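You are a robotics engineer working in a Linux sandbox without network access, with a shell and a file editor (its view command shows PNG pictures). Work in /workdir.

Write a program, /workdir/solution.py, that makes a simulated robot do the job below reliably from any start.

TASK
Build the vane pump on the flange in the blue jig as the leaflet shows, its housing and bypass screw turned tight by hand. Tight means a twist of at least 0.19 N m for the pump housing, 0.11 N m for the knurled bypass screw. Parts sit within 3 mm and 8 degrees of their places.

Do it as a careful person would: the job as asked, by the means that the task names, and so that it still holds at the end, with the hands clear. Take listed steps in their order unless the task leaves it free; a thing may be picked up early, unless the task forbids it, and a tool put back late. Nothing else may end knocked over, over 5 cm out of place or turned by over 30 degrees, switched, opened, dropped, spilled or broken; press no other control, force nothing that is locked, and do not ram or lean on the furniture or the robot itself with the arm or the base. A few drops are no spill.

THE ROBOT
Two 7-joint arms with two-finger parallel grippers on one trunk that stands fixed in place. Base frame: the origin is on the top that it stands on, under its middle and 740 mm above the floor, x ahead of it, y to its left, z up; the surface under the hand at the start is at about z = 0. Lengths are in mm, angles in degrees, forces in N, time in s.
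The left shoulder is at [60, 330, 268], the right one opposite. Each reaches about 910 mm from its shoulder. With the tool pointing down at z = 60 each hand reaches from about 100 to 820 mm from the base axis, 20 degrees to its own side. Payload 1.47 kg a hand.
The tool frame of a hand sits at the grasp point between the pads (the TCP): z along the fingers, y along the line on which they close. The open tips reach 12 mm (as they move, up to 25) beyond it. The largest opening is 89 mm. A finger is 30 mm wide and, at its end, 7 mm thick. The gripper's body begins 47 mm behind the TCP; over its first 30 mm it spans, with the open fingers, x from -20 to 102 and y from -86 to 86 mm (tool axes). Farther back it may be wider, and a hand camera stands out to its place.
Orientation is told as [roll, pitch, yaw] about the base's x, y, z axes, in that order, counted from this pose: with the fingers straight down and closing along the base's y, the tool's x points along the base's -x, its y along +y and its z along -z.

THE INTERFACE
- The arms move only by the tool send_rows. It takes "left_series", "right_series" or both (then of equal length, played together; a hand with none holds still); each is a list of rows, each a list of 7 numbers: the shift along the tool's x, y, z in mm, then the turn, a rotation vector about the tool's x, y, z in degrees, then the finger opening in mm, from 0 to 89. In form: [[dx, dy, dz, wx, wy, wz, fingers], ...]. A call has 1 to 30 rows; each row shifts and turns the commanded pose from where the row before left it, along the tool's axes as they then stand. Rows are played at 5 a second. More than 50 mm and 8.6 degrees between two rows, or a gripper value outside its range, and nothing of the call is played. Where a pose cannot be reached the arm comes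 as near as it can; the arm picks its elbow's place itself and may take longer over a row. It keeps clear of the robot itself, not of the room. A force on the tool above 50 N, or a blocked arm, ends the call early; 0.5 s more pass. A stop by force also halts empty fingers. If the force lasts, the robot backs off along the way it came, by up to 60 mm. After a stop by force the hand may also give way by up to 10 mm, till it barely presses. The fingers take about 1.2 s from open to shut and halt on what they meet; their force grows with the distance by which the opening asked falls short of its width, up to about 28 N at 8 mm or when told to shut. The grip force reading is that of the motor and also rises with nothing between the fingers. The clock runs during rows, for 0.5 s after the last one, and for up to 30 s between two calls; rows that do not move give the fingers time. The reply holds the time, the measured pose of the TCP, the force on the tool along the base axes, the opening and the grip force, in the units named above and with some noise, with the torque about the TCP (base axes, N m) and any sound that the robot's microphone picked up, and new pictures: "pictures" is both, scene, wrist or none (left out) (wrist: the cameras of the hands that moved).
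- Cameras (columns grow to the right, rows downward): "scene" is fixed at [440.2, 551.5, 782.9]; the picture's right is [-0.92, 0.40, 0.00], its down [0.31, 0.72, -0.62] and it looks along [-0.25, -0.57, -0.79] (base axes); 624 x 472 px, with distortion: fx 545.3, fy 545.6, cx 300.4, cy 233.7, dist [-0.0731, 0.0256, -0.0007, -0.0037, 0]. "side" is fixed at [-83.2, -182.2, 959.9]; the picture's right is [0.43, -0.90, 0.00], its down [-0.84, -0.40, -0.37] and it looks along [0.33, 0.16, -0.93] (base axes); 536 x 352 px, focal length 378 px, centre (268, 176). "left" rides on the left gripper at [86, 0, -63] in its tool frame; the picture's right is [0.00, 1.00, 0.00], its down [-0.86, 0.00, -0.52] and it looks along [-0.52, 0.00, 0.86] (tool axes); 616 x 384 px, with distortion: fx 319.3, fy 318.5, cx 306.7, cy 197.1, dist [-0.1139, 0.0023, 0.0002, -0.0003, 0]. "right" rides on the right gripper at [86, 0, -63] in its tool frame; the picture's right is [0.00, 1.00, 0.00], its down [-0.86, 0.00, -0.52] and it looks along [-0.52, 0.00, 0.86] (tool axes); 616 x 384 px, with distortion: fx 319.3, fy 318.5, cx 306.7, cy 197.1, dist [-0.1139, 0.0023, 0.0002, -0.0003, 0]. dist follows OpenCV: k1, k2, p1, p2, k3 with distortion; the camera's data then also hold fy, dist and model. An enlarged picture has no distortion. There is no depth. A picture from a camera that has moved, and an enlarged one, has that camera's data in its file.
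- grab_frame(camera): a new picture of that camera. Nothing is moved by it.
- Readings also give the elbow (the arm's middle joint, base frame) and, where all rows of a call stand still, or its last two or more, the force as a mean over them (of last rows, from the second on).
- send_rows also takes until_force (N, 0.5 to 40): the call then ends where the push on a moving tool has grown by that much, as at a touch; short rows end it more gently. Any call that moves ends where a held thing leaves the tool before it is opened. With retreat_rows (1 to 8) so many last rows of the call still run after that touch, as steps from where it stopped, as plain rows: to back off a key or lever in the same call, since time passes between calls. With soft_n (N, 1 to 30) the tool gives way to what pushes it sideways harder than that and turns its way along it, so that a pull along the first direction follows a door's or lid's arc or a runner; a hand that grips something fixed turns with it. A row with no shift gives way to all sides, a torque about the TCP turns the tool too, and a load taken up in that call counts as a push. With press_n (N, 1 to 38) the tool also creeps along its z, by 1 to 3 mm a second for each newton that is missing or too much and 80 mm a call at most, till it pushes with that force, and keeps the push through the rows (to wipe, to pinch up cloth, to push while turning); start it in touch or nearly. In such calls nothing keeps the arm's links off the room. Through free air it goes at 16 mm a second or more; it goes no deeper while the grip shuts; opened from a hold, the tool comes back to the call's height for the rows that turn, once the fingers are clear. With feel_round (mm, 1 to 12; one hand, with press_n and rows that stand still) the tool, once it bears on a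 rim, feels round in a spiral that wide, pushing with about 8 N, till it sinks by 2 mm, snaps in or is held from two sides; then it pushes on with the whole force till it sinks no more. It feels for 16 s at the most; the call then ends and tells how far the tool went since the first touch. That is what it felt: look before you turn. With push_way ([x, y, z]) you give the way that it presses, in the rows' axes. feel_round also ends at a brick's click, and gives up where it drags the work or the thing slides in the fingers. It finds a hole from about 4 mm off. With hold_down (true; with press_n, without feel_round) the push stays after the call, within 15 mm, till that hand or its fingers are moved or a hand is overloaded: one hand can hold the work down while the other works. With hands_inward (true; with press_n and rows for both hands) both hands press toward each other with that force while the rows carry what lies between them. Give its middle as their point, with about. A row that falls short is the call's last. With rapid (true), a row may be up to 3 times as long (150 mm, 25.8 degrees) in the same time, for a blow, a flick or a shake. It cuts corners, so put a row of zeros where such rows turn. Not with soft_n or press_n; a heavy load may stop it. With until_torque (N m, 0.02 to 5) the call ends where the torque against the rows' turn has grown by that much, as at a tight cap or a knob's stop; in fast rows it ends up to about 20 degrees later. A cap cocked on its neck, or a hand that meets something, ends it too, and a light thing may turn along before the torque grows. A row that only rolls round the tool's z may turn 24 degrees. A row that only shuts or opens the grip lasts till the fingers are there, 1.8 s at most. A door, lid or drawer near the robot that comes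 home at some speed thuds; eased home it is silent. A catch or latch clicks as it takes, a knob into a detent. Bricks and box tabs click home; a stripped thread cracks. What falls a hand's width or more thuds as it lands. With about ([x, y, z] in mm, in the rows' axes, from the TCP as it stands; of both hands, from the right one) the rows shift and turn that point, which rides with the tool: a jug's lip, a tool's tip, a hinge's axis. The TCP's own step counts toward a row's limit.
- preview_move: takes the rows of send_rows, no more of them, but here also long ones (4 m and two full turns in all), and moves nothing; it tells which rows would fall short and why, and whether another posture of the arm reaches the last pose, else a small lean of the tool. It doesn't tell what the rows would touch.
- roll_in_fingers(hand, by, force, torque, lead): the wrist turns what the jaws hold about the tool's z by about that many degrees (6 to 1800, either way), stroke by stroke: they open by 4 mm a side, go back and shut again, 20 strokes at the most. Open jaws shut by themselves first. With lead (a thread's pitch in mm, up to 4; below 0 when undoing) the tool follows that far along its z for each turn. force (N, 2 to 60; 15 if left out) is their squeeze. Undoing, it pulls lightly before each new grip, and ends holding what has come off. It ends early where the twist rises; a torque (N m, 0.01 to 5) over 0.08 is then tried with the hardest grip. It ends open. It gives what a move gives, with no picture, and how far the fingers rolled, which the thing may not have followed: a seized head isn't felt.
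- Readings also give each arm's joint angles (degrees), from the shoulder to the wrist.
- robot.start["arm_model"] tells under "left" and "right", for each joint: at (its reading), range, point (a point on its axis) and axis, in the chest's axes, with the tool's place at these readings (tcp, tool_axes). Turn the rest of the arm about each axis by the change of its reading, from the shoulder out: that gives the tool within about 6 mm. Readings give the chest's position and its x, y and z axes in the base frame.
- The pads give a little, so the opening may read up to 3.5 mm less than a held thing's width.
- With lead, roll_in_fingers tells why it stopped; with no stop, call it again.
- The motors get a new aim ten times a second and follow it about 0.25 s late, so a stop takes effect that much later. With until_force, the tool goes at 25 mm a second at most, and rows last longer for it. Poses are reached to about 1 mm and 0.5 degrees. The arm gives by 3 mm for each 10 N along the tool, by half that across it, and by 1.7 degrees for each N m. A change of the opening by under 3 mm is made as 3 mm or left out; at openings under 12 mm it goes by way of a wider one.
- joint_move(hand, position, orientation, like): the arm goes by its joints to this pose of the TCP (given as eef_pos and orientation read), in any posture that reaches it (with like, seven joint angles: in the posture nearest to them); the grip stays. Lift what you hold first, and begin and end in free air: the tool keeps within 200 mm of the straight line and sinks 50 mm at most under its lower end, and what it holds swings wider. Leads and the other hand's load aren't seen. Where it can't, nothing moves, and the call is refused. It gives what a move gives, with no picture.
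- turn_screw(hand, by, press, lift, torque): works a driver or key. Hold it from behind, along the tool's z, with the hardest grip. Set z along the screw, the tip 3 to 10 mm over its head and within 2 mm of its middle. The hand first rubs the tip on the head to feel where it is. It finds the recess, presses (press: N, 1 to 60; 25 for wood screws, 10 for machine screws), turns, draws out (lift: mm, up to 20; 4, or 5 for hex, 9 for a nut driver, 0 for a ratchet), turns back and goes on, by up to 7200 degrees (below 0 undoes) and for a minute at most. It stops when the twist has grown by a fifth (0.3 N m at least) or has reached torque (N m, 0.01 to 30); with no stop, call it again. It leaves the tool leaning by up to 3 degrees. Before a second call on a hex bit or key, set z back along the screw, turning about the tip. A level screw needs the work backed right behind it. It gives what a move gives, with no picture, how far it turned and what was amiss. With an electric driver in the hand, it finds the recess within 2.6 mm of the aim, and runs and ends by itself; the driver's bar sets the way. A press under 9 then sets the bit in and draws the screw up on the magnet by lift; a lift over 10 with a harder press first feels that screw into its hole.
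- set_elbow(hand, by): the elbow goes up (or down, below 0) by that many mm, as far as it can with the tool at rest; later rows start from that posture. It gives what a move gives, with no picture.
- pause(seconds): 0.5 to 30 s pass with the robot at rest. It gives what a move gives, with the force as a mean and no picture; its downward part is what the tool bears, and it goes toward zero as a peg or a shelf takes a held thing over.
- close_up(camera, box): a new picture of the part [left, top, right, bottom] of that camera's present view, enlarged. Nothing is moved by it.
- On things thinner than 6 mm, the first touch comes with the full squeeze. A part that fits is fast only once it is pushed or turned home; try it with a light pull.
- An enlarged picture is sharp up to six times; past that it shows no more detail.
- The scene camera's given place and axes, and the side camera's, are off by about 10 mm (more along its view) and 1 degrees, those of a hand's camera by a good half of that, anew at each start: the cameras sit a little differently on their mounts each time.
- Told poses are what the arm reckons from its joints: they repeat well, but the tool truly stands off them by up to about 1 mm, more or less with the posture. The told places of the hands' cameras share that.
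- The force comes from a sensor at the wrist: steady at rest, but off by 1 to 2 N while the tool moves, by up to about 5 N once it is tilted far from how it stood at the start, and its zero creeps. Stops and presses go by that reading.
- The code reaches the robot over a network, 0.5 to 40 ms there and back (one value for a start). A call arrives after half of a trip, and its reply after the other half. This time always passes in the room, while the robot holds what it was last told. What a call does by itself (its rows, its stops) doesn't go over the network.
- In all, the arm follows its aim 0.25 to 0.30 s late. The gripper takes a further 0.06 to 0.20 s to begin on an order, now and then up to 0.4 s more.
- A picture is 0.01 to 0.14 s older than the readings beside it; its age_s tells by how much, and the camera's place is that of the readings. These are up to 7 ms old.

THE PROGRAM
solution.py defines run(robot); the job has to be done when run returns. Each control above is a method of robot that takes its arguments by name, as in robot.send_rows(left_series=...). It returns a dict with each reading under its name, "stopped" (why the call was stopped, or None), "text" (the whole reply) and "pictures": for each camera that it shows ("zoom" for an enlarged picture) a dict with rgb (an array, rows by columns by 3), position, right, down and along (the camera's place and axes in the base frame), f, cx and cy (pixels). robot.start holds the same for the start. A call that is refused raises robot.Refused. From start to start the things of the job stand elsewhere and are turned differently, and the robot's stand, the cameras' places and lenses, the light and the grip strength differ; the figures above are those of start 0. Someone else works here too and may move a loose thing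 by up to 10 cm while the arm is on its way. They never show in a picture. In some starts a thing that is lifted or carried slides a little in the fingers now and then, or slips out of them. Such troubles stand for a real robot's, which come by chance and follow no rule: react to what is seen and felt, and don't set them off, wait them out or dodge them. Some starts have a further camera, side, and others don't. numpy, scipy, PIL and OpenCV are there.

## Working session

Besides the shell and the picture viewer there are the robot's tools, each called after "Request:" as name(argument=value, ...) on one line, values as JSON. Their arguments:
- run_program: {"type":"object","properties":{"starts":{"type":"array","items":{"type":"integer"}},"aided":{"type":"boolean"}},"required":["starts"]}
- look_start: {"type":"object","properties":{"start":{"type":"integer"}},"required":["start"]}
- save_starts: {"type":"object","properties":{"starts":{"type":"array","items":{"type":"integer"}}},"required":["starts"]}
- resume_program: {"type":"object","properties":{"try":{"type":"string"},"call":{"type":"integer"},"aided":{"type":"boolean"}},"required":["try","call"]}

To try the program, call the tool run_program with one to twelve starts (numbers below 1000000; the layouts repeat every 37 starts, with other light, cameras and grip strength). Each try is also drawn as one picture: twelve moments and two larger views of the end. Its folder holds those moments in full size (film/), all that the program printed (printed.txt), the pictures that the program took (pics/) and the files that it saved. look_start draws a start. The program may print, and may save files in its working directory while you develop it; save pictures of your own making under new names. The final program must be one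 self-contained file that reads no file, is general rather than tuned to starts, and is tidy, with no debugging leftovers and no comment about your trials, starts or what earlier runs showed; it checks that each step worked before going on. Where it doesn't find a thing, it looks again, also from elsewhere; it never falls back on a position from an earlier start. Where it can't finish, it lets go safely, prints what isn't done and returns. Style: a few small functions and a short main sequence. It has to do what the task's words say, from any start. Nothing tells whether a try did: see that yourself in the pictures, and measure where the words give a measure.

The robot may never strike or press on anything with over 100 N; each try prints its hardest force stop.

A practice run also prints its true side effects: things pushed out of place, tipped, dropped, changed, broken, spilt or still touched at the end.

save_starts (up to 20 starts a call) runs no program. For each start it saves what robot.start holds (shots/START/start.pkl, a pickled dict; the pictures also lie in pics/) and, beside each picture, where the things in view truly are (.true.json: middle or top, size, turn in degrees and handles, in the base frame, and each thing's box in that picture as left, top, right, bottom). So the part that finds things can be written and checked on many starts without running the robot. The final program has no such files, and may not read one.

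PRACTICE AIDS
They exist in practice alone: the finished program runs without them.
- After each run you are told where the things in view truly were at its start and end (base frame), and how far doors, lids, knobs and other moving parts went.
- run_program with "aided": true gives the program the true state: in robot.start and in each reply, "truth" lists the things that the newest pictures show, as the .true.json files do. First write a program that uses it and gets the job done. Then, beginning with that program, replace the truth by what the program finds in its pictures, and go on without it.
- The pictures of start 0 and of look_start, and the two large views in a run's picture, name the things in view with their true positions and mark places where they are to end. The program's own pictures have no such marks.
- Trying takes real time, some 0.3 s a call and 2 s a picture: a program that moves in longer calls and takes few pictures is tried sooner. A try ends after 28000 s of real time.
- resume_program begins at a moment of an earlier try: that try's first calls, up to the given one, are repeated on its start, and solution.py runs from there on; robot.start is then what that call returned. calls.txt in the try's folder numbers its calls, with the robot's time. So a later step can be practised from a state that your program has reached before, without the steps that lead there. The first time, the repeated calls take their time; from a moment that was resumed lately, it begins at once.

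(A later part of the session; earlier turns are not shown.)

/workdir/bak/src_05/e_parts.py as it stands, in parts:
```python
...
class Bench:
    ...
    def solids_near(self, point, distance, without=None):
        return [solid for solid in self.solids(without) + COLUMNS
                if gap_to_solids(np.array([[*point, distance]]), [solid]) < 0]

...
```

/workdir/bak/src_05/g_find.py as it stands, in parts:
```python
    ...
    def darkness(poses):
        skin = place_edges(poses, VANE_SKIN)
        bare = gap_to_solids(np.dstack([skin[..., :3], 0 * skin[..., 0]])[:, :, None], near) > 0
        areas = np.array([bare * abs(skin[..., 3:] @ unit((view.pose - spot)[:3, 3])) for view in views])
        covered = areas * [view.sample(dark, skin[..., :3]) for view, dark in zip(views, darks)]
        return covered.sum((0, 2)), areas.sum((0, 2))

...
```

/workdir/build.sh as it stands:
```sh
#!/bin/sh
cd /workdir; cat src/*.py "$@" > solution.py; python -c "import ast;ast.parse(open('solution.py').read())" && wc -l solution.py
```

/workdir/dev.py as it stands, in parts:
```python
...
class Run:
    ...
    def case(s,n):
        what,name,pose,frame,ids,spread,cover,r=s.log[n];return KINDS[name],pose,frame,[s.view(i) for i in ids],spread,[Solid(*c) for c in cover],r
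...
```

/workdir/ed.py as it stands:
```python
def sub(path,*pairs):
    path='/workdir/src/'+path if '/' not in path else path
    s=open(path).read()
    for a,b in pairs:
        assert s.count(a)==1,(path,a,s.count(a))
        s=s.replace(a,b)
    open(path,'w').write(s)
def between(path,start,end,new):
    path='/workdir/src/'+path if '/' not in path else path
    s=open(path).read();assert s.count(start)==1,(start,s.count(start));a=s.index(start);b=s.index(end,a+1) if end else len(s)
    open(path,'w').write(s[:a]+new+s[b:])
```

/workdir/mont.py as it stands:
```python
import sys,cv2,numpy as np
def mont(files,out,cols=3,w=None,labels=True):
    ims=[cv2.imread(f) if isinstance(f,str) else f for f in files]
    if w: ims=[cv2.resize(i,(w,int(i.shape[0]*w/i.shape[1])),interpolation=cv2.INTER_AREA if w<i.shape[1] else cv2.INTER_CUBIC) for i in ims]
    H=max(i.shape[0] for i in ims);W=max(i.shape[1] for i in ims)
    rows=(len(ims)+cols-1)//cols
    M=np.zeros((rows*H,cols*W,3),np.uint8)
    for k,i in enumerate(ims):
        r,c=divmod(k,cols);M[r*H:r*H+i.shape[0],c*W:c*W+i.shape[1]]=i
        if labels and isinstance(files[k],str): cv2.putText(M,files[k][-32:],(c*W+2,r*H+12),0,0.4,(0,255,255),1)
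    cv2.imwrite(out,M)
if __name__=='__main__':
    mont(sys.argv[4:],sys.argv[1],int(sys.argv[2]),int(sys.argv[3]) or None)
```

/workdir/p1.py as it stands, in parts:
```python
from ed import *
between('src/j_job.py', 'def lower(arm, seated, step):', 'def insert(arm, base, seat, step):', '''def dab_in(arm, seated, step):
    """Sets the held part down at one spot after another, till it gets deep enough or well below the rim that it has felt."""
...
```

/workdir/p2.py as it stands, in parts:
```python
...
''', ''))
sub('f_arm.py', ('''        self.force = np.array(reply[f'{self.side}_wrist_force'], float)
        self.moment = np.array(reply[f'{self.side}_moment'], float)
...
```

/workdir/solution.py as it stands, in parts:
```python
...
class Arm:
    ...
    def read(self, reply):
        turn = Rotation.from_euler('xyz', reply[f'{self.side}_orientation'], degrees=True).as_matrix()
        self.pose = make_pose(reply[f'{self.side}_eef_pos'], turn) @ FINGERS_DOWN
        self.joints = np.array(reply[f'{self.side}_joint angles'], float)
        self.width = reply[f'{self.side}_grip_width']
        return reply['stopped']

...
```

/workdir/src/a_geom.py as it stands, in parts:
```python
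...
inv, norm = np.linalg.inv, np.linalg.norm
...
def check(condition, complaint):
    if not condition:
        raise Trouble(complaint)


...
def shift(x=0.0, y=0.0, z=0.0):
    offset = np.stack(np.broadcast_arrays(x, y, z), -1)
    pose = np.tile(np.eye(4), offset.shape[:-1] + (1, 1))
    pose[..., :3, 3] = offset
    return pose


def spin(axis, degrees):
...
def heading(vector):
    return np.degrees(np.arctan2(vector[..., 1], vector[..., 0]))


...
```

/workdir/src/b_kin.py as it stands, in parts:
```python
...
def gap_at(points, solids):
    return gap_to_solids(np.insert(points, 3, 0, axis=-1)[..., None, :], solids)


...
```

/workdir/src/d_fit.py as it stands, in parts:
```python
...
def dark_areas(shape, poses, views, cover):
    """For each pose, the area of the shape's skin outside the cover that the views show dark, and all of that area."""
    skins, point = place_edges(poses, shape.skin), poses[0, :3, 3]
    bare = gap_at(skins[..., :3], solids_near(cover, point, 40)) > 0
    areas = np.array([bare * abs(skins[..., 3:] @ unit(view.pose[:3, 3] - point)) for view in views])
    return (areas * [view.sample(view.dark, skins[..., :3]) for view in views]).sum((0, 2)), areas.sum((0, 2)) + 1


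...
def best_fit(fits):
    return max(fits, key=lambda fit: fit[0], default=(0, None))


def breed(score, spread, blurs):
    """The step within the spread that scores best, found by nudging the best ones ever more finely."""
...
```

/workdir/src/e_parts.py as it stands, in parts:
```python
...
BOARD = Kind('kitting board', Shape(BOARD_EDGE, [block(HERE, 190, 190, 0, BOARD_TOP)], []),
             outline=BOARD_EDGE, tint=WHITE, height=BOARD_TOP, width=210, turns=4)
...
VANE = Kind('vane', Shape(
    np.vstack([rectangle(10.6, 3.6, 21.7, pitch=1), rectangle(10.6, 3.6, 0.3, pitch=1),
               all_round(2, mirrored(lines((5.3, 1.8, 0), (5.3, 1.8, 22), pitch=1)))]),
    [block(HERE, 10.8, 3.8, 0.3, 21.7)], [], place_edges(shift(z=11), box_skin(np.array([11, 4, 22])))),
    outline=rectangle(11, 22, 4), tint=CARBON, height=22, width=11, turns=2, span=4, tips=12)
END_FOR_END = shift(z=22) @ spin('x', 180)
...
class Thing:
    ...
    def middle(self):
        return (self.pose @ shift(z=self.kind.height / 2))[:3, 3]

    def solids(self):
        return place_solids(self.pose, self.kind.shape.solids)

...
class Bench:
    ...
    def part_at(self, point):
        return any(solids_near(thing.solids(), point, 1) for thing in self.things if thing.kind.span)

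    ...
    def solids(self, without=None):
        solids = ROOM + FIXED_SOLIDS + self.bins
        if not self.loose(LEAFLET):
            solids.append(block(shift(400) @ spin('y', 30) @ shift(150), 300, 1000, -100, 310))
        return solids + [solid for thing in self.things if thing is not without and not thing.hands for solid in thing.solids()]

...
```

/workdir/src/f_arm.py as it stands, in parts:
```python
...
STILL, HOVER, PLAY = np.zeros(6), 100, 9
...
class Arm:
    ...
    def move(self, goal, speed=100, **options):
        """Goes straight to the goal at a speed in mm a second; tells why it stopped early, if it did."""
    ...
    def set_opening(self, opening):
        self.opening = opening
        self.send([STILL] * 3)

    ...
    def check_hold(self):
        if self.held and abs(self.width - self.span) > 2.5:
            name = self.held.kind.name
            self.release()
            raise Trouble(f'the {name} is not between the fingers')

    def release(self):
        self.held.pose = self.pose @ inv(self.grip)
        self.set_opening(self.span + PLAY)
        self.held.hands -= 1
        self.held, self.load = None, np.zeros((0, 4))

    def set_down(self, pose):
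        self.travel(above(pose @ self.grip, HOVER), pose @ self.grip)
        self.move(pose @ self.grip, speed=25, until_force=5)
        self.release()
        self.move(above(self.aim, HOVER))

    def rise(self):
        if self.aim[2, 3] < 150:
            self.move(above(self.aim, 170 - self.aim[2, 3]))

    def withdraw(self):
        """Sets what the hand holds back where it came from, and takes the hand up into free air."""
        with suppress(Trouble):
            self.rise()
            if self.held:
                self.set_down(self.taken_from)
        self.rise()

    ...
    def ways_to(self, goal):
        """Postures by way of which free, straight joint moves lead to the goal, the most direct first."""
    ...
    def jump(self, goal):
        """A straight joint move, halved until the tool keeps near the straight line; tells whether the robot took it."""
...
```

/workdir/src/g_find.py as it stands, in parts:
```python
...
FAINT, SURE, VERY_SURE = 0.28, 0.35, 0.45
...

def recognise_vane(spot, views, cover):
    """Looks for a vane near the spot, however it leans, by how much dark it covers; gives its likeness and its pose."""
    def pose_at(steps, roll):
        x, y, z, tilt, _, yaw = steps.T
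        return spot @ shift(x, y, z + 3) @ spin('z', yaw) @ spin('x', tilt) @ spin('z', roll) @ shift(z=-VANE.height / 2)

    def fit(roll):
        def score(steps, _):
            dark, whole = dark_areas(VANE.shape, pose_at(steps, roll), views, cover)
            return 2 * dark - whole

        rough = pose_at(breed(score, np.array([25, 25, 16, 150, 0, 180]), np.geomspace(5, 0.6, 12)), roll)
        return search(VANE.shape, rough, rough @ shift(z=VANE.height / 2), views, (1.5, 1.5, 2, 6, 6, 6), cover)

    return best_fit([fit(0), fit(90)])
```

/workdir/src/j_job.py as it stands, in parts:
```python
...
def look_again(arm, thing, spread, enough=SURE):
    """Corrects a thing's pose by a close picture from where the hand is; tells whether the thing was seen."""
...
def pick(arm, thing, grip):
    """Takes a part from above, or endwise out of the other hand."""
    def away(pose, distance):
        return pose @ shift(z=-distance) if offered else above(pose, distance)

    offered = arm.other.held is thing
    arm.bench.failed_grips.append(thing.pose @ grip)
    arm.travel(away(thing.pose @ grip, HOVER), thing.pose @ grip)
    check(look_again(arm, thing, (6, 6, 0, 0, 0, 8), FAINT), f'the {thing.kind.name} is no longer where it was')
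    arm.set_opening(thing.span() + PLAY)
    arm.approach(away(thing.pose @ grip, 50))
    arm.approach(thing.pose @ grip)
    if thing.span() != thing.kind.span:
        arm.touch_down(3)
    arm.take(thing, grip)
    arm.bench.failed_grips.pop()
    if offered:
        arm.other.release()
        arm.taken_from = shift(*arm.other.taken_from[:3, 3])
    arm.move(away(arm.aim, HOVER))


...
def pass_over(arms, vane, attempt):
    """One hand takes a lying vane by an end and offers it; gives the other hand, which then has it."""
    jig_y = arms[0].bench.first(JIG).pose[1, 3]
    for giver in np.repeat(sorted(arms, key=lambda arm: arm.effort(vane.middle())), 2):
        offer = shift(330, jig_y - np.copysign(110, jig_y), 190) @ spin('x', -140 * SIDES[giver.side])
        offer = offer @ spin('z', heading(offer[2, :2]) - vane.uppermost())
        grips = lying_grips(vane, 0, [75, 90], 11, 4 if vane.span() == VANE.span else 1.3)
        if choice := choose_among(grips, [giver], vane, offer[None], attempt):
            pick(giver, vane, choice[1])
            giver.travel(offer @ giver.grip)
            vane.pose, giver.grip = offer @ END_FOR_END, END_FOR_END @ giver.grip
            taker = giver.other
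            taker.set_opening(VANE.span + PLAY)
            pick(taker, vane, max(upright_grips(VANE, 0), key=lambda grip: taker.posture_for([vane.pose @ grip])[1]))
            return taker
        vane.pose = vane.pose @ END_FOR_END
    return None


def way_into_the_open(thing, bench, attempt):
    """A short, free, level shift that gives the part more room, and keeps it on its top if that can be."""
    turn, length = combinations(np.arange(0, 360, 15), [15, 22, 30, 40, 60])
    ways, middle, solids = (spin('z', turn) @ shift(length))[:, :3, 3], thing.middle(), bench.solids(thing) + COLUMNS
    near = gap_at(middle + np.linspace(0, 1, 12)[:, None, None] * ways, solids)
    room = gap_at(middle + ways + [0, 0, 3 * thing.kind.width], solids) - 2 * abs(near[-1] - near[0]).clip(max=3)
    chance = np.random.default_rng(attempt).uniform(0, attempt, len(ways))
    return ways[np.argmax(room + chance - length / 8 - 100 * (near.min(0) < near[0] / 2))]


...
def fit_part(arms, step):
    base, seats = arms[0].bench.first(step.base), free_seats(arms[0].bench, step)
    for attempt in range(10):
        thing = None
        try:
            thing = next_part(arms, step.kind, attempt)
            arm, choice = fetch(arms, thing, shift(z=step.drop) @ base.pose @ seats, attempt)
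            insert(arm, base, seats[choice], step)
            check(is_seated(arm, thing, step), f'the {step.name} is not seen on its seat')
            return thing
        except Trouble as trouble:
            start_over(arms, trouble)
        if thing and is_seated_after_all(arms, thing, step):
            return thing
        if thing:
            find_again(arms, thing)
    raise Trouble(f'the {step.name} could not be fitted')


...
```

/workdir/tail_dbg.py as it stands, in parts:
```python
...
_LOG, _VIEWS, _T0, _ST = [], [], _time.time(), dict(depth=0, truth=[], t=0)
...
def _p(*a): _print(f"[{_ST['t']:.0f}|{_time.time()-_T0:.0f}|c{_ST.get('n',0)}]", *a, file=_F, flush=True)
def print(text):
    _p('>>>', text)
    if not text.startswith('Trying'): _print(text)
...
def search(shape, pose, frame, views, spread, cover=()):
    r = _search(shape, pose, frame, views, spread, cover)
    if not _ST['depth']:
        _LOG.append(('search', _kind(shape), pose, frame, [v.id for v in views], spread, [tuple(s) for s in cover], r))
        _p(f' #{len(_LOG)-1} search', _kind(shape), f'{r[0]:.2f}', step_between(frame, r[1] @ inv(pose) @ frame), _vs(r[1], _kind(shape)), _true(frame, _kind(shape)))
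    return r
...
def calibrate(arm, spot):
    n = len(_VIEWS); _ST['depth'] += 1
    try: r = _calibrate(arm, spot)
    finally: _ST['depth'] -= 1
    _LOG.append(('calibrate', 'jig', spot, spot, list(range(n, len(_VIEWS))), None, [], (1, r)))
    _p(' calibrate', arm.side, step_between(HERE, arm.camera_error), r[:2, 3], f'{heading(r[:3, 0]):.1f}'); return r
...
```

View /workdir/pics/m55.png

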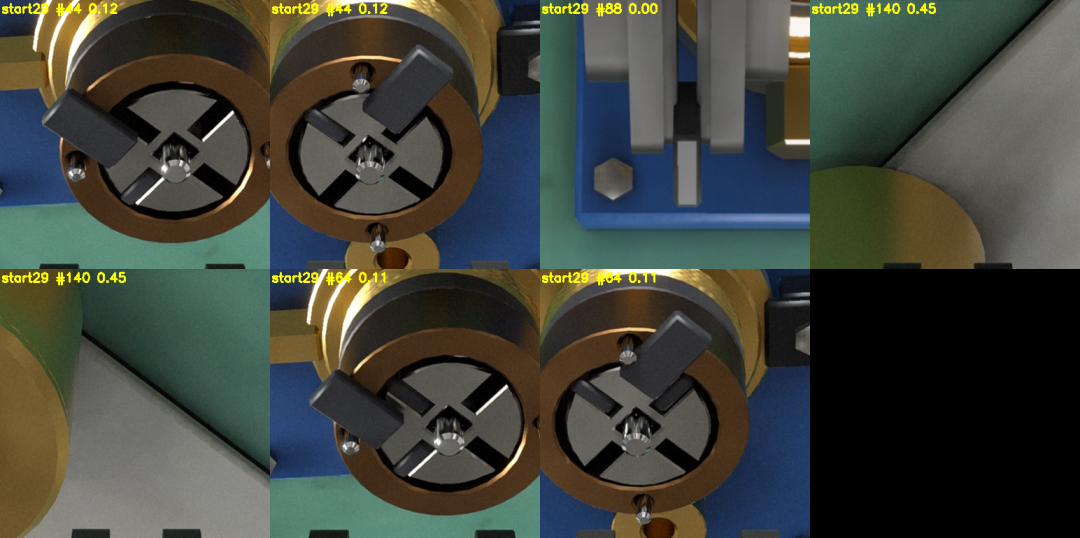

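```bash
cd /workdir && cat t12.py; sed -n '/^def solids_near/,/^def /p;/^def gap_at/,/^def /p' src/b_kin.py; grep -n "part_at" src/*.py; ls runs/*/save.pkl | sed 's/_start.*//' | uniq -c | tr '\n' ' '
```

```text
from dev import *
for run in sorted(sum([glob.glob(f'runs/{a}*/save.pkl') for a in sys.argv[1:]],[])):
    R=Run(run.split('/')[1]);out=[];nf=0
    for n,l in enumerate(R.log):
        if l[0]=='recognise' and l[1]=='vane' and len(l[4]):
            T=[t for i in l[4] for t in R.raw[i]['truth'] if t['name'].endswith('vane') and norm((t['centre']-l[2][:3,3])[:2])<22]
            nf+=not T
            if not T and nf>8: continue
            K,spot,_,V,_,cover,r=R.case(n);s,p=recognise_vane(spot,V,cover);m=Thing(VANE,p).middle()
            if T: out.append(f"#{n}:{r[0]:.2f}>{s:.2f} e{min(norm(m-t['centre']) for t in T):.1f} l{min(lean(p),180-lean(p)):.0f}/{T[0].get('tilt')}")
            elif s>.2: out.append(f'F#{n}:{s:.2f}')
    if out: print(run[5:16],*out,flush=True)
def gap_at(points, solids):
    return gap_to_solids(np.insert(points, 3, 0, axis=-1)[..., None, :], solids)


def solids_near(solids, point, distance):
def solids_near(solids, point, distance):
    return [solid for solid in solids if gap_at(point, [solid]) < distance]


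def gap_between_balls(first, second):
src/e_parts.py:156:    def part_at(self, point):
src/h_stock.py:92:    found = score > SURE and not bench.part_at(Thing(kind, pose).middle())
      1 runs/004       1 runs/005       1 runs/006       3 runs/007       1 runs/008       1 runs/009       1 runs/010       1 runs/012       1 runs/013       1 runs/014       1 runs/015       1 runs/018       1 runs/019       1 runs/021       2 runs/022       1 runs/023       4 runs/024       5 runs/025       8 runs/027       8 runs/030       2 runs/031       8 runs/032       4 runs/033       8 runs/034       8 runs/036       4 runs/037 
```

```bash
cd /workdir && cat > p3.py <<'EOF'
from ed import *
sub('g_find.py', ('''    return best_fit([fit(0), fit(90)])
''', '''    score, pose = best_fit([fit(0), fit(90)])
    levelled = shift(*Thing(VANE, pose).middle()) @ spin('z', heading(pose[:3, 2]) + 90)
    flat_score, flat_pose = best_fit([search_flat_vane(levelled, 2, views, cover)] + [
        search_flat_vane(frame, 20, views, cover) for frame in spot @ shift(z=2.5) @ spin('z', [0, 45, 90, 135])])
    return (flat_score, flat_pose) if flat_score > max(0.9 * score, SURE) else (score, pose)
'''), ('''def recognise_vane(spot, views, cover):''', '''def search_flat_vane(frame, reach, views, cover):
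    lying = frame @ spin('x', 90) @ shift(z=-VANE.height / 2)
    return search(VANE.shape, lying, frame, views, (reach, reach, 2, 0, 0, 25), cover)


def recognise_vane(spot, views, cover):'''),
('''        def score(steps, _):
            dark, whole''', '''        def darkness(steps, _):
            dark, whole'''), ("breed(score, np.array([25,", "breed(darkness, np.array([25,"))
sub('e_parts.py', ('''    def part_at(self, point):
        return any(solids_near(thing.solids(), point, 1) for thing in self.things if thing.kind.span)
''', '''    def is_taken(self, point):
        """Whether the point lies within the bench, a board or a known part."""
        return point[2] < 0 or any(gap_at(point, thing.solids()) < 0.5
                                   for thing in self.things if thing.kind.span or thing.kind is BOARD)
'''))
sub('h_stock.py', ('bench.part_at(', 'bench.is_taken('))
sub('f_arm.py', ('''        """Sets what the hand holds back where it came from, and takes the hand up into free air."""
        with suppress(Trouble):
            self.rise()
            if self.held:
                self.set_down(self.taken_from)
''', '''        """Sets what the hand holds back where it came from, or else straight down, and goes up into free air."""
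        with suppress(Trouble):
            self.rise()
            if self.held:
                self.set_down(self.taken_from)
        if self.held:
            with suppress(Trouble):
                self.move(shift(z=-self.aim[2, 3]) @ self.aim, speed=25, until_force=5)
                self.release()
'''))
sub('j_job.py', ('''    check(look_again(arm, thing, (6, 6, 0, 0, 0, 8), FAINT), f'the {thing.kind.name} is no longer where it was')
''', '''    seen = look_again(arm, thing, (6, 6, 0, 0, 0, 8), -1 if offered else FAINT)
    check(seen, f'the {thing.kind.name} is no longer where it was')
'''), ('''            vane.pose, giver.grip = offer @ END_FOR_END, END_FOR_END @ giver.grip
''', '''            vane.pose, giver.taken_from = offer @ END_FOR_END, giver.taken_from @ END_FOR_END
            giver.grip = END_FOR_END @ giver.grip
'''), ('uniform(0, attempt, len(ways))', 'uniform(0, min(attempt, 4), len(ways))'),
('    for attempt in range(10):\n', '    for attempt in range(14):\n'))
EOF
python p3.py && ./build.sh && python unused.py && (timeout 550 python t12.py 037 034 033 > o1.txt 2>&1 & timeout 550 python t12.py 032 031 030 027 > o2.txt 2>&1; wait; cat o1.txt o2.txt)
```

```text
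1629 solution.py
unused ['_', '__init__', 'run']
undefined []
longest line 128
[(20, 'calibrate'), (21, 'pick'), (21, 'tighten'), (26, 'scan'), (27, 'get_bearings'), (33, 'choose_among')]
033_start13 #49:0.46>0.59 e1.5 l90/90 #53:0.63>0.58 e2.4 l90/90 #54:0.59>0.57 e3.0 l90/90 #55:0.60>0.59 e2.4 l90/90 #63:0.35>0.35 e1.3 l2/0
033_start16 #48:0.68>0.62 e2.3 l90/90 F#54:0.29
033_start2/ #50:0.00>0.65 e1.1 l0/0 #52:0.00>0.66 e1.1 l1/0 F#55:0.58 #59:0.00>0.64 e0.9 l1/0 #71:0.34>0.64 e0.8 l90/90 #73:0.15>0.60 e28.7 l86/0 #78:0.32>0.51 e1.5 l87/90 #79:0.14>0.51 e29.5 l89/0 #86:0.24>0.61 e0.9 l90/90 #93:0.27>0.55 e1.1 l86/90 #102:0.26>0.57 e0.8 l90/90
033_start28 #37:0.57>0.59 e1.3 l46/47 #39:0.46>0.40 e1.7 l44/47 #52:0.66>0.66 e2.2 l90/90
034_start22 #47:0.49>0.49 e1.6 l27/28 #48:0.39>0.39 e0.9 l26/28 #49:0.47>0.47 e1.0 l26/28 #50:0.40>0.40 e1.0 l27/28
037_start16 #47:0.61>0.58 e1.4 l90/90 #52:0.56>0.58 e1.9 l90/90
037_start2/ #57:0.45>0.45 e1.5 l66/56 #58:0.59>0.63 e1.3 l90/90 #59:0.63>0.68 e0.3 l90/90 #60:0.65>0.64 e0.9 l90/90 #62:0.68>0.68 e1.3 l90/90 #63:0.57>0.59 e1.5 l90/90 #64:0.67>0.68 e0.9 l90/90 #65:0.65>0.64 e1.2 l90/90 #67:0.60>0.64 e0.4 l90/90 F#70:0.23 #72:0.57>0.68 e1.8 l90/90
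037_start29 #44:0.12>0.58 e0.8 l90/0 F#51:0.43 #64:0.11>0.51 e0.6 l90/0 #86:0.55>0.55 e1.1 l89/90 #89:0.00>0.00 e96.1 l23/89 #91:0.00>0.00 e107.1 l19/89 #92:0.00>0.00 e99.4 l32/89 #93:0.00>0.00 e101.7 l24/89 #94:0.24>0.22 e91.4 l8/89 #96:-0.03>-0.05 e89.3 l46/89 #98:0.00>0.00 e106.0 l29/89 #99:0.00>0.00 e105.4 l31/89 #101:0.00>0.11 e117.1 l4/89 #103:0.00>0.00 e111.1 l25/89 #112:0.00>0.00 e90.1 l24/89 #114:0.00>0.00 e103.6 l32/89 #115:0.00>0.00 e101.4 l21/89 #133:0.00>0.00 e109.7 l23/89 #138:0.36>0.36 e114.8 l86/89 #139:0.39>0.39 e112.0 l83/89 #140:0.45>0.45 e111.5 l85/89
037_start5/ #53:0.60>0.60 e0.8 l87/90 F#61:0.21 #63:0.61>0.68 e0.9 l90/90 #65:0.63>0.61 e0.9 l90/90
027_start1/ #45:0.62>0.55 e0.7 l3/0 #49:0.61>0.48 e1.6 l3/0 #53:0.66>0.55 e1.4 l2/0 #57:0.60>0.49 e0.9 l2/0 #66:0.59>0.47 e1.1 l0/0 #73:0.56>0.50 e1.6 l53/52
027_start10 #43:0.63>0.45 e0.7 l2/0 #52:0.60>0.44 e1.1 l2/0 #56:0.71>0.63 e0.7 l24/24 #65:0.59>0.58 e1.0 l50/50 #74:0.59>0.48 e0.7 l1/0 #78:0.51>0.47 e1.1 l47/48 #82:0.52>0.50 e1.1 l52/50
027_start12 #48:0.66>0.51 e1.4 l3/0 #52:0.68>0.52 e0.9 l16/15 #61:0.57>0.45 e0.9 l5/0
027_start4/ #70:0.60>0.49 e1.0 l6/11 #77:0.67>0.62 e0.5 l90/90 F#85:0.25 #86:0.57>0.40 e2.2 l89/90 #87:0.58>0.51 e1.2 l88/90 #91:0.59>0.51 e0.5 l89/90
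031_start28 #47:0.69>0.68 e1.6 l87/90 #48:0.62>0.62 e1.7 l88/90 #49:0.64>0.63 e1.6 l87/90 #50:0.64>0.61 e1.5 l87/90 #51:0.64>0.61 e1.8 l89/90 #52:0.66>0.66 e1.7 l87/90 #53:0.60>0.61 e1.8 l87/90 #54:0.64>0.65 e1.6 l86/90
032_start13 #51:0.54>0.58 e1.0 l90/90 #53:0.58>0.57 e1.8 l90/90 #58:0.49>0.50 e0.7 l90/90 #60:0.50>0.54 e1.3 l90/90 #61:0.53>0.53 e1.1 l90/90 #62:0.54>0.56 e1.0 l90/90 #64:0.53>0.47 e1.7 l90/90 #65:0.38>0.18 e4.1 l66/90
032_start16 #48:0.17>0.21 e17.0 l58/0 #50:0.48>0.60 e1.5 l90/90 F#57:0.33 F#58:0.27 F#60:0.28
032_start2/ #50:0.39>0.55 e2.3 l86/90 #51:0.58>0.58 e2.6 l86/90 #52:0.62>0.54 e2.3 l89/90 #53:0.56>0.52 e2.1 l90/90 #54:0.41>0.56 e2.8 l86/90 #55:0.44>0.60 e2.3 l87/90 #56:0.53>0.49 e1.1 l90/90 #57:0.59>0.54 e2.3 l87/90
032_start21 #54:0.57>0.51 e1.3 l53/55 #58:0.47>0.50 e1.2 l87/90 #69:0.65>0.66 e1.1 l87/90 #75:0.50>0.47 e1.0 l21/20
032_start28 #47:0.75>0.76 e1.5 l90/90 #51:0.62>0.64 e1.4 l90/90 #52:0.62>0.63 e1.0 l90/90 #53:0.54>0.60 e0.8 l90/90 #54:0.55>0.55 e1.2 l90/90 #55:0.56>0.58 e1.0 l90/90 #56:0.61>0.58 e0.6 l90/90 #57:0.55>0.63 e1.0 l90/90
```

```bash
cd /workdir && cat > t40.py <<'EOF'
from dev import *
import dev
L=[]
_s=dev.search
def s2(*a):
    r=_s(*a);L.append(r);return r
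dev.search=s2
for a in sys.argv[1:]:
    run,n=a.split(':');R=Run(run);K,spot,_,V,_,cover,r=R.case(int(n));L.clear();s,p=recognise_vane(spot,V,cover)
    print(a,[(t['centre']) for t in R.raw[R.log[int(n)][4][0]]['truth'] if t['name'].endswith('vane') and norm((t['centre']-spot[:3,3])[:2])<30],f'gap {gap_at(Thing(VANE,p).middle(),cover):.1f}')
    for s,p in L[:3]+[best_fit(L[3:])]: print(f'   {s:.2f}',Thing(VANE,p).middle().round(1),np.degrees(np.arcsin(p[2,[0,2]])).round(),end='')
    print()
EOF
python t40.py 037_start5:53 031_start28:47 032_start2:50 032_start21:58 033_start2:78 027_start4:87 037_start29:51 033_start2:55 032_start13:65
```

```text
037_start5:53 [[330.0, -118.0, 14.0]] gap 94.3
   0.22 [ 329.7 -117.7   14.1] [ 7. 71.]   0.60 [ 330.2 -117.6   14.6] [-87.  -3.]   0.00 [ 330.6 -119.    12.4] [ 0. -0.]   0.00 [ 329.6 -120.7    8.3] [0. 0.]
031_start28:47 [[245.0, -158.0, 14.0]] gap 50.6
   0.04 [ 245.7 -157.6   12.1] [-6. 82.]   0.68 [ 246.3 -157.4   13.2] [-87.  -3.]   0.00 [ 246.6 -158.1   10.8] [-0.  0.]   0.00 [ 246.  -158.9    9.5] [0. 0.]
032_start2:50 [[195.0, 5.0, 17.0]] gap 0.4
   0.55 [196.2   3.5  18.4] [ 2. -4.]   0.08 [199.5   3.8  24.6] [88. -1.]   0.48 [195.8   4.6  16.9] [-0. -0.]   0.41 [196.    3.3  18.1] [ 0. -0.]
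032_start21:58 [[114.0, -156.0, 6.0]] gap 103.2
   0.44 [ 110.9 -158.7    0.4] [ 4. 80.]   0.50 [ 115.1 -155.7    5.5] [-87.  -3.]   0.00 [ 115.5 -156.     3.5] [-0. -0.]   0.00 [ 116.4 -157.3    1.2] [ 0. -0.]
033_start2:78 [[286.0, 62.0, 6.0]] gap 32.2
   0.19 [286.8  63.4  -0.3] [ 2. 22.]   0.51 [286.5  61.1   4.9] [-87.  -3.]   0.23 [286.4  62.6   3. ] [-0. -0.]   0.27 [286.3  63.6   0.4] [-0.  0.]
027_start4:87 [[285.0, 68.0, 14.0]] gap 23.7
   0.24 [285.   65.1  10.1] [-0. -2.]   0.51 [284.8  66.9  14.1] [88.  2.]   0.06 [284.9  65.6  12. ] [-0. -0.]   0.26 [285.2  65.3  10. ] [ 0. -0.]
037_start29:51 [] gap -4.9
   0.13 [ 338.3 -126.5   -3.3] [ 4. -7.]   0.20 [ 347.2 -131.4   21.5] [78.  9.]   -0.02 [ 346.8 -130.6   21.7] [-0.  0.]   0.43 [ 345.  -124.2   10.5] [ 0. -0.]
033_start2:55 [[259.0, 54.0, 11.0]] gap 21.7
   0.55 [259.9  53.5  11.1] [ 0. 90.]   0.58 [259.9  53.5  11.1] [ 0. 90.]   0.00 [258.3  52.7   9.5] [ 0. -0.]   0.00 [265.8  54.4  14.3] [0. 0.]
032_start13:65 [[494.0, 23.0, 2.0]] gap 7.8
   0.16 [493.8  22.    3.9] [ 2. -5.]   0.18 [492.   23.    5.6] [65. 24.]   0.27 [490.5  23.5   6.6] [-0. -0.]   0.28 [492.5  22.4   4.4] [0. 0.]
```

```bash
cd /workdir && cat > p4.py <<'EOF'
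from ed import *
between('g_find.py', 'def search_flat_vane(', 'def calibrate(', '''def search_flat_vane(frame, reach, views, cover):
    lying = frame @ spin('x', 90) @ shift(z=-VANE.height / 2)
    return search(VANE.shape, lying, frame, views, (reach, reach, 2, 0, 0, 25), cover)


def search_leaning_vane(spot, roll, views, cover):
    """Looks for a vane near the spot, however it leans, by how much dark it covers."""
    def pose_at(steps):
        x, y, z, tilt, _, yaw = steps.T
        return spot @ shift(x, y, z + 3) @ spin('z', yaw) @ spin('x', tilt) @ spin('z', roll) @ shift(z=-VANE.height / 2)

    def score(steps, _):
        dark, whole = dark_areas(VANE.shape, pose_at(steps), views, cover)
        return 2 * dark - whole

    rough = pose_at(breed(score, np.array([25, 25, 16, 150, 0, 180]), np.geomspace(5, 0.6, 12)))
    return search(VANE.shape, rough, rough @ shift(z=VANE.height / 2), views, (1.5, 1.5, 2, 6, 6, 6), cover)


def recognise_vane(spot, views, cover):
    """The likeness and pose of a vane near the spot. Up on the pump, which is dark itself, its edges have to tell."""
    score, pose = best_fit([search_leaning_vane(spot, roll, views, cover) for roll in (0, 90)])
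    starts = [(shift(*Thing(VANE, pose).middle()) @ spin('z', heading(pose[:3, 2]) + 90), 2)]
    if spot[2, 3] > 40:
        starts += [(spot @ shift(z=2.5) @ spin('z', yaw), 20) for yaw in range(0, 180, 45)]
    flat_score, flat_pose = best_fit([search_flat_vane(frame, reach, views, cover) for frame, reach in starts])
    return (flat_score, flat_pose) if flat_score > max(0.9 * score, SURE) else (score, pose)


''')
EOF
python p4.py && ./build.sh && python unused.py && python t12.py 037_start2 | cut -c1-330; cat > tail_vdrop.py <<'EOF'

# ---- practice: one or two drops, as a slip would come
_go, _dropped = Arm.go, {}
def _go2(self, goal):
    if self.held and not self.other.held and _ST['plan'].get(self.held.kind.name, 0) > 0 and (self.held.kind is not VANE or _ST['rng'].random() < .5):
        _ST['plan'][self.held.kind.name] -= 1
        way = next(self.ways_to(goal), None); share = min(_ST['rng'].uniform(0, 1.2), 1)
        if way: self.jump(self.joints + share * (way[0] - self.joints))
        _p('>>> DROP', self.held.kind.name, self.pose[:3, 3].round())
        self.set_opening(self.span + PLAY); self.check_hold()
    _go(self, goal)
Arm.go = _go2
_run2 = run
def run(robot):
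    _ST['rng'] = np.random.default_rng(int(abs(robot.start['left_eef_pos'][0]) * 10)); _ST['plan'] = {'vane': 2, 'bypass screw': 1}
    _run2(robot)
EOF
./build.sh tail_dbg.py tail_vdrop.py; mkdir -p bak/src_11 && cp src/* bak/src_11/
```

```text
1726 solution.py
Traceback (most recent call last):
  File "/workdir/p4.py", line 2, in <module>
    between('g_find.py', 'def search_flat_vane(', 'def calibrate(', '''def search_flat_vane(frame, reach, views, cover):
    ~~~~~~~^^^^^^^^^^^^^^^^^^^^^^^^^^^^^^^^^^^^^^^^^^^^^^^^^^^^^^^^^^^^^^^^^^^^^^^^^^^^^^^^^^^^^^^^^^^^^^^^^^^^^^^^^^^^^
        lying = frame @ spin('x', 90) @ shift(z=-VANE.height / 2)
        ^^^^^^^^^^^^^^^^^^^^^^^^^^^^^^^^^^^^^^^^^^^^^^^^^^^^^^^^^
    ...<26 lines>...
    
    
    ''')
    ^^^^
  File "/workdir/ed.py", line 10, in between
    s=open(path).read();assert s.count(start)==1,(start,s.count(start));a=s.index(start);b=s.index(end,a+1) if end else len(s)
                                                                                           ~~~~~~~^^^^^^^^^
ValueError: substring not found
```

```bash
cd /workdir && sed -i "s/'def calibrate(', /None, /" p4.py && python p4.py && python - <<'EOF'
s=open('/workdir/src/g_find.py').read().rstrip('\n')+'\n'
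open('/workdir/src/g_find.py','w').write(s)
EOF
./build.sh && python unused.py && grep -n -B4 "^def calibrate" solution.py && python t12.py 037_start2 | cut -c1-260; ./build.sh tail_dbg.py tail_vdrop.py; cp src/* bak/src_11/
```

```text
1632 solution.py
unused ['_', '__init__', 'run']
undefined []
longest line 128
[(20, 'calibrate'), (21, 'pick'), (21, 'tighten'), (26, 'scan'), (27, 'get_bearings'), (33, 'choose_among')]
1041-    flat_score, flat_pose = best_fit([search_flat_vane(frame, reach, views, cover) for frame, reach in starts])
1042-    return (flat_score, flat_pose) if flat_score > max(0.9 * score, SURE) else (score, pose)
1043-
1044-
1045:def calibrate(arm, spot):
037_start2/ #57:0.45>0.45 e1.5 l66/56 #58:0.59>0.59 e1.2 l86/90 #59:0.63>0.65 e0.4 l90/90 #60:0.65>0.65 e1.6 l87/90 #62:0.68>0.68 e1.3 l90/90 #63:0.57>0.57 e1.5 l90/90 #64:0.67>0.68 e0.9 l90/90 #65:0.65>0.64 e1.2 l90/90 #67:0.60>0.64 e0.4 l90/90 F#70:0.23 #72:
037_start29 #44:0.12>0.58 e0.8 l90/0 #64:0.11>0.51 e0.6 l90/0 #86:0.55>0.55 e1.1 l89/90 #89:0.00>0.00 e96.1 l23/89 #91:0.00>0.00 e107.1 l19/89 #92:0.00>0.00 e99.4 l32/89 #93:0.00>0.00 e101.7 l24/89 #94:0.24>0.22 e91.4 l8/89 #96:-0.03>-0.05 e89.3 l46/89 #98:0.0
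1729 solution.py
```

```bash
cd /workdir && sed -i 's/(reach, reach, 2, 0, 0, 25), cover)/(reach, reach, 2, 0, 0, reach + 5), cover)/' src/g_find.py && sed -i 's/L\[:3\]+\[best_fit(L\[3:\])\]/L[:3]/' t40.py && python t40.py 037_start2:58 037_start2:60 037_start2:63 032_start2:51 032_start2:52 032_start2:54 037_start16:47 033_start13:53
```

```text
037_start2:58 [[264.0, 42.0, 2.0]] gap 35.8
   0.59 [265.1  41.6   2.4] [-2.  4.]   0.07 [264.7  41.5   3.6] [61. 28.]   0.49 [264.9  41.6   2.2] [-0.  0.]
037_start2:60 [[292.0, 31.0, 2.0]] gap 60.3
   0.65 [292.8  29.8   2.7] [-1. -3.]   0.12 [291.8  30.    2.5] [ 57. -33.]   0.60 [292.8  29.8   2.5] [ 0. -0.]
037_start2:63 [[271.0, 36.0, 2.0]] gap 44.6
   0.57 [272.1  35.    2. ] [-4. -2.]   0.17 [271.8  36.    1.5] [63. 26.]   0.58 [272.1  35.    2.2] [0. 0.]
032_start2:51 [[195.0, 5.0, 17.0]] gap 0.6
   0.58 [196.3   3.4  18.6] [1. 4.]   0.08 [199.5   2.9  25.2] [88.  2.]   0.51 [195.9   4.3  17.3] [0. 0.]
032_start2:52 [[195.0, 5.0, 17.0]] gap 0.2
   0.54 [196.6   4.   18.2] [-2. -1.]   0.09 [199.7   3.4  24.7] [-89.  -0.]   0.40 [196.    4.4  17.2] [-0.  0.]
032_start2:54 [[195.0, 5.0, 17.0]] gap 0.7
   0.56 [196.3   3.1  18.7] [2. 4.]   0.10 [199.3   3.3  24.5] [-87.  -3.]   0.47 [196.1   4.5  17.5] [0. 0.]
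037_start16:47 [[405.0, 98.0, 2.0]] gap 47.3
   0.61 [406.3  98.    1.7] [-2. -3.]   0.06 [405.6  98.2   1.9] [-63.  27.]   0.59 [406.2  97.8   1.6] [ 0. -0.]
033_start13:53 [[360.0, 67.0, 2.0]] gap 19.8
   0.64 [359.4  69.3   2.4] [-3. -3.]   0.19 [358.9  69.5   2.7] [54. 35.]   0.58 [359.7  69.3   2.7] [0. 0.]
```

```bash
cd /workdir && sed -i 's/max(0.9 \* score, SURE)/max(0.7 * score, SURE)/' src/g_find.py && (timeout 550 python t12.py 037 034 033 > o1.txt 2>&1 & timeout 550 python t12.py 032 031 030 027 > o2.txt 2>&1; wait; cat o1.txt o2.txt | grep -oE "#[0-9]+:[-0-9.]+>0\.[3-9][0-9] e[0-4]\.[0-9] l[0-9]+/[0-9]+" | sed 's/.* l//' | sort | uniq -c | awk '{printf "%sx%s ", $1,$2}'; echo; cat o1.txt o2.txt | grep -oE "F#[0-9]+:0\.[3-9]." | tr '\n' ' '); ./build.sh tail_dbg.py tail_vdrop.py; cp src/* bak/src_11/
```

```text
2x0/0 3x1/0 1x16/15 5x2/0 1x21/20 1x24/24 2x26/28 2x27/28 3x3/0 1x44/47 1x46/47 1x47/48 1x5/0 1x50/50 1x52/50 1x53/52 1x53/55 1x6/11 1x66/56 2x86/90 9x87/90 2x88/90 4x89/90 2x90/0 46x90/90 
F#55:0.58 F#57:0.33 1729 solution.py
```

Request:
run_program(starts=[6,7,8,9,10,11], aided=true)

```text
start 6: the program ran to its end; ended at 1784 s after 631 calls; force stops 0; side effects: none; picture: runs/038_start6/film.png
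truly, at the start (base frame, mm): carbon end plate middle [395.0, 286.0, 11.0], turned 120.0 degrees; slotted rotor middle [268.0, 358.0, 11.0], turned -134.0 degrees; cam ring middle [270.0, 160.0, 19.0], turned -47.0 degrees; carbon vane middle [237.0, -160.0, 19.0], turned 0.0 degrees; carbon vane middle [237.0, -200.0, 19.0], turned 0.0 degrees; carbon vane middle [237.0, -240.0, 19.0], turned 0.0 degrees; carbon vane middle [237.0, -280.0, 19.0], turned 0.0 degrees; carbon end plate middle [392.0, 65.0, 5.0], turned 84.0 degrees; pump housing middle [303.0, -144.0, 42.0], turned 95.0 degrees; knurled bypass screw middle [221.0, -374.0, 12.0], turned -79.0 degrees; kitting board middle [290.0, -220.0, 12.0], turned -90.0 degrees; leaflet middle [587.0, 70.0, 133.0], turned -80.0 degrees; kitting board middle [292.0, 212.0, 4.0], turned -88.0 degrees; brass elbow middle [591.0, -476.0, 12.0], turned -83.0 degrees; brass elbow middle [640.0, -476.0, 12.0], turned 167.0 degrees; brass elbow middle [591.0, -525.0, 12.0], turned 178.0 degrees
truly, at the end (base frame, mm): carbon end plate middle [300.0, 29.0, 49.0], turned -90.0 degrees; slotted rotor middle [300.0, 30.0, 64.0], turned 134.0 degrees; cam ring middle [300.0, 30.0, 64.0], turned 90.0 degrees; carbon vane middle [310.0, 39.0, 64.0], turned 44.0 degrees; carbon vane middle [289.0, 20.0, 64.0], turned 44.0 degrees; carbon vane middle [309.0, 21.0, 64.0], turned 134.0 degrees; carbon vane middle [290.0, 40.0, 64.0], turned -46.0 degrees; carbon end plate middle [300.0, 30.0, 80.0], turned -90.0 degrees; pump housing middle [300.0, 30.0, 68.0], turned -25.0 degrees; knurled bypass screw middle [533.0, -563.0, 12.0], turned 133.0 degrees
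Stopped, as the bypass screw could not be fitted. Not done: bypass screw.

start 7: the program ran to its end; ended at 1093 s after 484 calls; force stops 0; side effects: none; picture: runs/038_start7/film.png
truly, at the start (base frame, mm): carbon end plate middle [501.0, 297.0, 5.0], turned -27.0 degrees; slotted rotor middle [139.0, -119.0, 11.0], turned 0.0 degrees; cam ring middle [95.0, 152.0, 11.0], turned -137.0 degrees; carbon vane middle [296.0, -161.0, 19.0], turned -9.0 degrees; carbon vane middle [290.0, -200.0, 19.0], turned -9.0 degrees; carbon vane middle [284.0, -240.0, 19.0], turned -9.0 degrees; carbon vane middle [278.0, -279.0, 19.0], turned -9.0 degrees; carbon end plate middle [428.0, 34.0, 5.0], turned 9.0 degrees; pump housing middle [389.0, -160.0, 42.0], turned -47.0 degrees; knurled bypass screw middle [348.0, -255.0, 20.0], turned 169.0 degrees; leaflet middle [615.0, 23.0, 133.0], turned -93.0 degrees; kitting board middle [339.0, -228.0, 12.0], turned -99.0 degrees; kitting board middle [290.0, 250.0, 4.0], turned -90.0 degrees; brass elbow middle [591.0, -476.0, 12.0], turned -83.0 degrees; brass elbow middle [640.0, -476.0, 12.0], turned 167.0 degrees; brass elbow middle [591.0, -525.0, 12.0], turned 178.0 degrees
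truly, at the end (base frame, mm): carbon end plate middle [300.0, 29.0, 80.0], turned 90.0 degrees; slotted rotor middle [300.0, 30.0, 64.0], turned -132.0 degrees; cam ring middle [300.0, 30.0, 64.0], turned -90.0 degrees; carbon vane middle [291.0, 20.0, 64.0], turned -134.0 degrees; carbon vane middle [311.0, 20.0, 64.0], turned 136.0 degrees; carbon vane middle [309.0, 40.0, 64.0], turned 45.0 degrees; carbon vane middle [290.0, 38.0, 64.0], turned 138.0 degrees; carbon end plate middle [300.0, 30.0, 49.0], turned 90.0 degrees; pump housing middle [300.0, 30.0, 68.0], turned 156.0 degrees; knurled bypass screw middle [300.0, -42.0, 33.0], turned 147.0 degrees
The pump is built.

start 8: the program ran to its end; ended at 1500 s after 704 calls; force stops 0; side effects: none; picture: runs/038_start8/film.png
truly, at the start (base frame, mm): carbon end plate middle [287.0, 437.0, 10.0], turned -60.0 degrees; slotted rotor middle [247.0, 236.0, 19.0], turned -18.0 degrees; cam ring middle [141.0, 203.0, 11.0], turned 119.0 degrees; carbon vane middle [210.0, -146.0, 19.0], turned -3.0 degrees; carbon vane middle [208.0, -186.0, 19.0], turned -3.0 degrees; carbon vane middle [206.0, -226.0, 19.0], turned -3.0 degrees; carbon vane middle [203.0, -266.0, 19.0], turned -3.0 degrees; carbon end plate middle [326.0, 216.0, 10.0], turned 0.0 degrees; pump housing middle [325.0, -129.0, 42.0], turned -11.0 degrees; knurled bypass screw middle [329.0, -348.0, 12.0], turned 101.0 degrees; leaflet middle [523.0, -48.0, 133.0], turned -80.0 degrees; kitting board middle [260.0, -209.0, 12.0], turned -93.0 degrees; kitting board middle [320.0, 324.0, 4.0], turned -92.0 degrees; brass elbow middle [541.0, -426.0, 12.0], turned -83.0 degrees; brass elbow middle [590.0,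 -426.0, 12.0], turned 167.0 degrees; parts bin middle [590.0, -450.0, 30.0], turned -90.0 degrees
truly, at the end (base frame, mm): carbon end plate middle [250.0, 80.0, 80.0], turned 90.0 degrees; slotted rotor middle [250.0, 80.0, 64.0], turned -138.0 degrees; cam ring middle [250.0, 79.0, 64.0], turned -90.0 degrees; carbon vane middle [241.0, 90.0, 64.0], turned 132.0 degrees; carbon vane middle [239.0, 70.0, 64.0], turned 40.0 degrees; carbon vane middle [260.0, 89.0, 64.0], turned -138.0 degrees; carbon vane middle [259.0, 70.0, 64.0], turned -49.0 degrees; carbon end plate middle [250.0, 80.0, 49.0], turned 90.0 degrees; pump housing middle [250.0, 80.0, 68.0], turned 94.0 degrees; knurled bypass screw middle [250.0, 8.0, 33.0], turned -32.0 degrees
The pump is built.

start 9: the program ran to its end; ended at 3424 s after 1178 calls; force stops 0; side effects: none; picture: runs/038_start9/film.png
truly, at the start (base frame, mm): carbon end plate middle [339.0, 166.0, 13.0], turned -63.0 degrees; slotted rotor middle [124.0, 14.0, 11.0], turned -8.0 degrees; cam ring middle [295.0, 301.0, 19.0], turned 133.0 degrees; carbon vane middle [199.0, -191.0, 19.0], turned -2.0 degrees; carbon vane middle [198.0, -231.0, 19.0], turned -2.0 degrees; carbon vane middle [196.0, -271.0, 19.0], turned -2.0 degrees; carbon vane middle [195.0, -311.0, 19.0], turned -2.0 degrees; carbon end plate middle [429.0, -52.0, 5.0], turned 97.0 degrees; pump housing middle [425.0, -218.0, 34.0], turned 118.0 degrees; knurled bypass screw middle [488.0, -367.0, 12.0], turned -76.0 degrees; leaflet middle [602.0, -9.0, 133.0], turned -87.0 degrees; kitting board middle [250.0, -253.0, 12.0], turned -92.0 degrees; kitting board middle [255.0, 202.0, 4.0], turned -72.0 degrees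; brass elbow middle [591.0, -526.0, 12.0], turned -83.0 degrees
truly, at the end (base frame, mm): carbon end plate middle [300.0, -20.0, 80.0], turned 90.0 degrees; cam ring middle [300.0, -20.0, 64.0], turned 90.0 degrees; carbon vane middle [290.0, -10.0, 64.0], turned 134.0 degrees; carbon vane middle [290.0, -29.0, 64.0], turned -135.0 degrees; carbon vane middle [310.0, -30.0, 64.0], turned 135.0 degrees; carbon vane middle [310.0, -11.0, 64.0], turned 43.0 degrees; carbon end plate middle [300.0, -20.0, 49.0], turned -90.0 degrees; pump housing middle [300.0, -20.0, 68.0], turned -35.0 degrees; knurled bypass screw middle [603.0, -488.0, 13.0], turned 63.0 degrees
Stopped, as the bypass screw could not be fitted. Not done: bypass screw.

start 10: the program ran to its end; ended at 922 s after 453 calls; force stops 0; side effects: none; picture: runs/038_start10/film.png
truly, at the start (base frame, mm): carbon end plate middle [414.0, 165.0, 5.0], turned -133.0 degrees; slotted rotor middle [126.0, -54.0, 11.0], turned -106.0 degrees; cam ring middle [93.0, 127.0, 11.0], turned 29.0 degrees; carbon vane middle [252.0, -270.0, 19.0], turned -6.0 degrees; carbon vane middle [248.0, -310.0, 19.0], turned -6.0 degrees; carbon vane middle [244.0, -350.0, 19.0], turned -6.0 degrees; carbon vane middle [241.0, -390.0, 19.0], turned -6.0 degrees; carbon end plate middle [439.0, -81.0, 5.0], turned -150.0 degrees; pump housing middle [371.0, -322.0, 42.0], turned -95.0 degrees; knurled bypass screw middle [468.0, -389.0, 12.0], turned 114.0 degrees; kitting board middle [299.0, -335.0, 12.0], turned -96.0 degrees; brass elbow middle [591.0, -626.0, 12.0], turned -83.0 degrees; brass elbow middle [591.0, -675.0, 12.0], turned 178.0 degrees; kitting board middle [290.0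, 100.0, 4.0], turned -90.0 degrees; brass elbow middle [640.0, -626.0, 12.0], turned 167.0 degrees; parts bin middle [640.0, -650.0, 30.0], turned -90.0 degrees
truly, at the end (base frame, mm): carbon end plate middle [300.0, -121.0, 49.0], turned 90.0 degrees; slotted rotor middle [300.0, -120.0, 64.0], turned -44.0 degrees; cam ring middle [300.0, -121.0, 64.0], turned -90.0 degrees; carbon vane middle [310.0, -130.0, 64.0], turned 133.0 degrees; carbon vane middle [291.0, -111.0, 64.0], turned 135.0 degrees; carbon vane middle [310.0, -110.0, 64.0], turned -134.0 degrees; carbon vane middle [290.0, -130.0, 64.0], turned -135.0 degrees; carbon end plate middle [300.0, -120.0, 80.0], turned -90.0 degrees; pump housing middle [300.0, -120.0, 68.0], turned 150.0 degrees; knurled bypass screw middle [300.0, -192.0, 33.0], turned 44.0 degrees
The pump is built.

start 11: the program ran to its end; ended at 1332 s after 642 calls; force stops 0; side effects: none; picture: runs/038_start11/film.png
truly, at the start (base frame, mm): carbon end plate middle [102.0, 16.0, 5.0], turned 127.0 degrees; slotted rotor middle [215.0, 362.0, 11.0], turned -22.0 degrees; cam ring middle [136.0, 209.0, 11.0], turned 55.0 degrees; carbon vane middle [252.0, -207.0, 19.0], turned -1.0 degrees; carbon vane middle [251.0, -247.0, 19.0], turned -1.0 degrees; carbon vane middle [251.0, -287.0, 19.0], turned -1.0 degrees; carbon vane middle [250.0, -327.0, 19.0], turned -1.0 degrees; carbon end plate middle [119.0, -103.0, 5.0], turned 40.0 degrees; pump housing middle [425.0, -208.0, 39.0], turned -74.0 degrees; knurled bypass screw middle [257.0, -423.0, 12.0], turned 136.0 degrees; leaflet middle [604.0, -48.0, 133.0], turned -92.0 degrees; brass elbow middle [591.0, -526.0, 12.0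], turned -83.0 degrees; brass elbow middle [591.0, -575.0, 12.0], turned 178.0 degrees; kitting board middle [290.0, 200.0, 4.0], turned -90.0 degrees; brass elbow middle [640.0, -526.0, 12.0], turned 167.0 degrees; parts bin middle [640.0, -550.0, 30.0], turned -90.0 degrees
truly, at the end (base frame, mm): carbon end plate middle [300.0, -21.0, 80.0], turned 90.0 degrees; slotted rotor middle [300.0, -20.0, 64.0], turned -45.0 degrees; cam ring middle [300.0, -20.0, 64.0], turned 89.0 degrees; carbon vane middle [310.0, -11.0, 64.0], turned -133.0 degrees; carbon end plate middle [300.0, -20.0, 49.0], turned 90.0 degrees; pump housing middle [300.0, -20.0, 68.0], turned 32.0 degrees; knurled bypass screw middle [300.0, -92.0, 33.0], turned 156.0 degrees
The pump is built.
```

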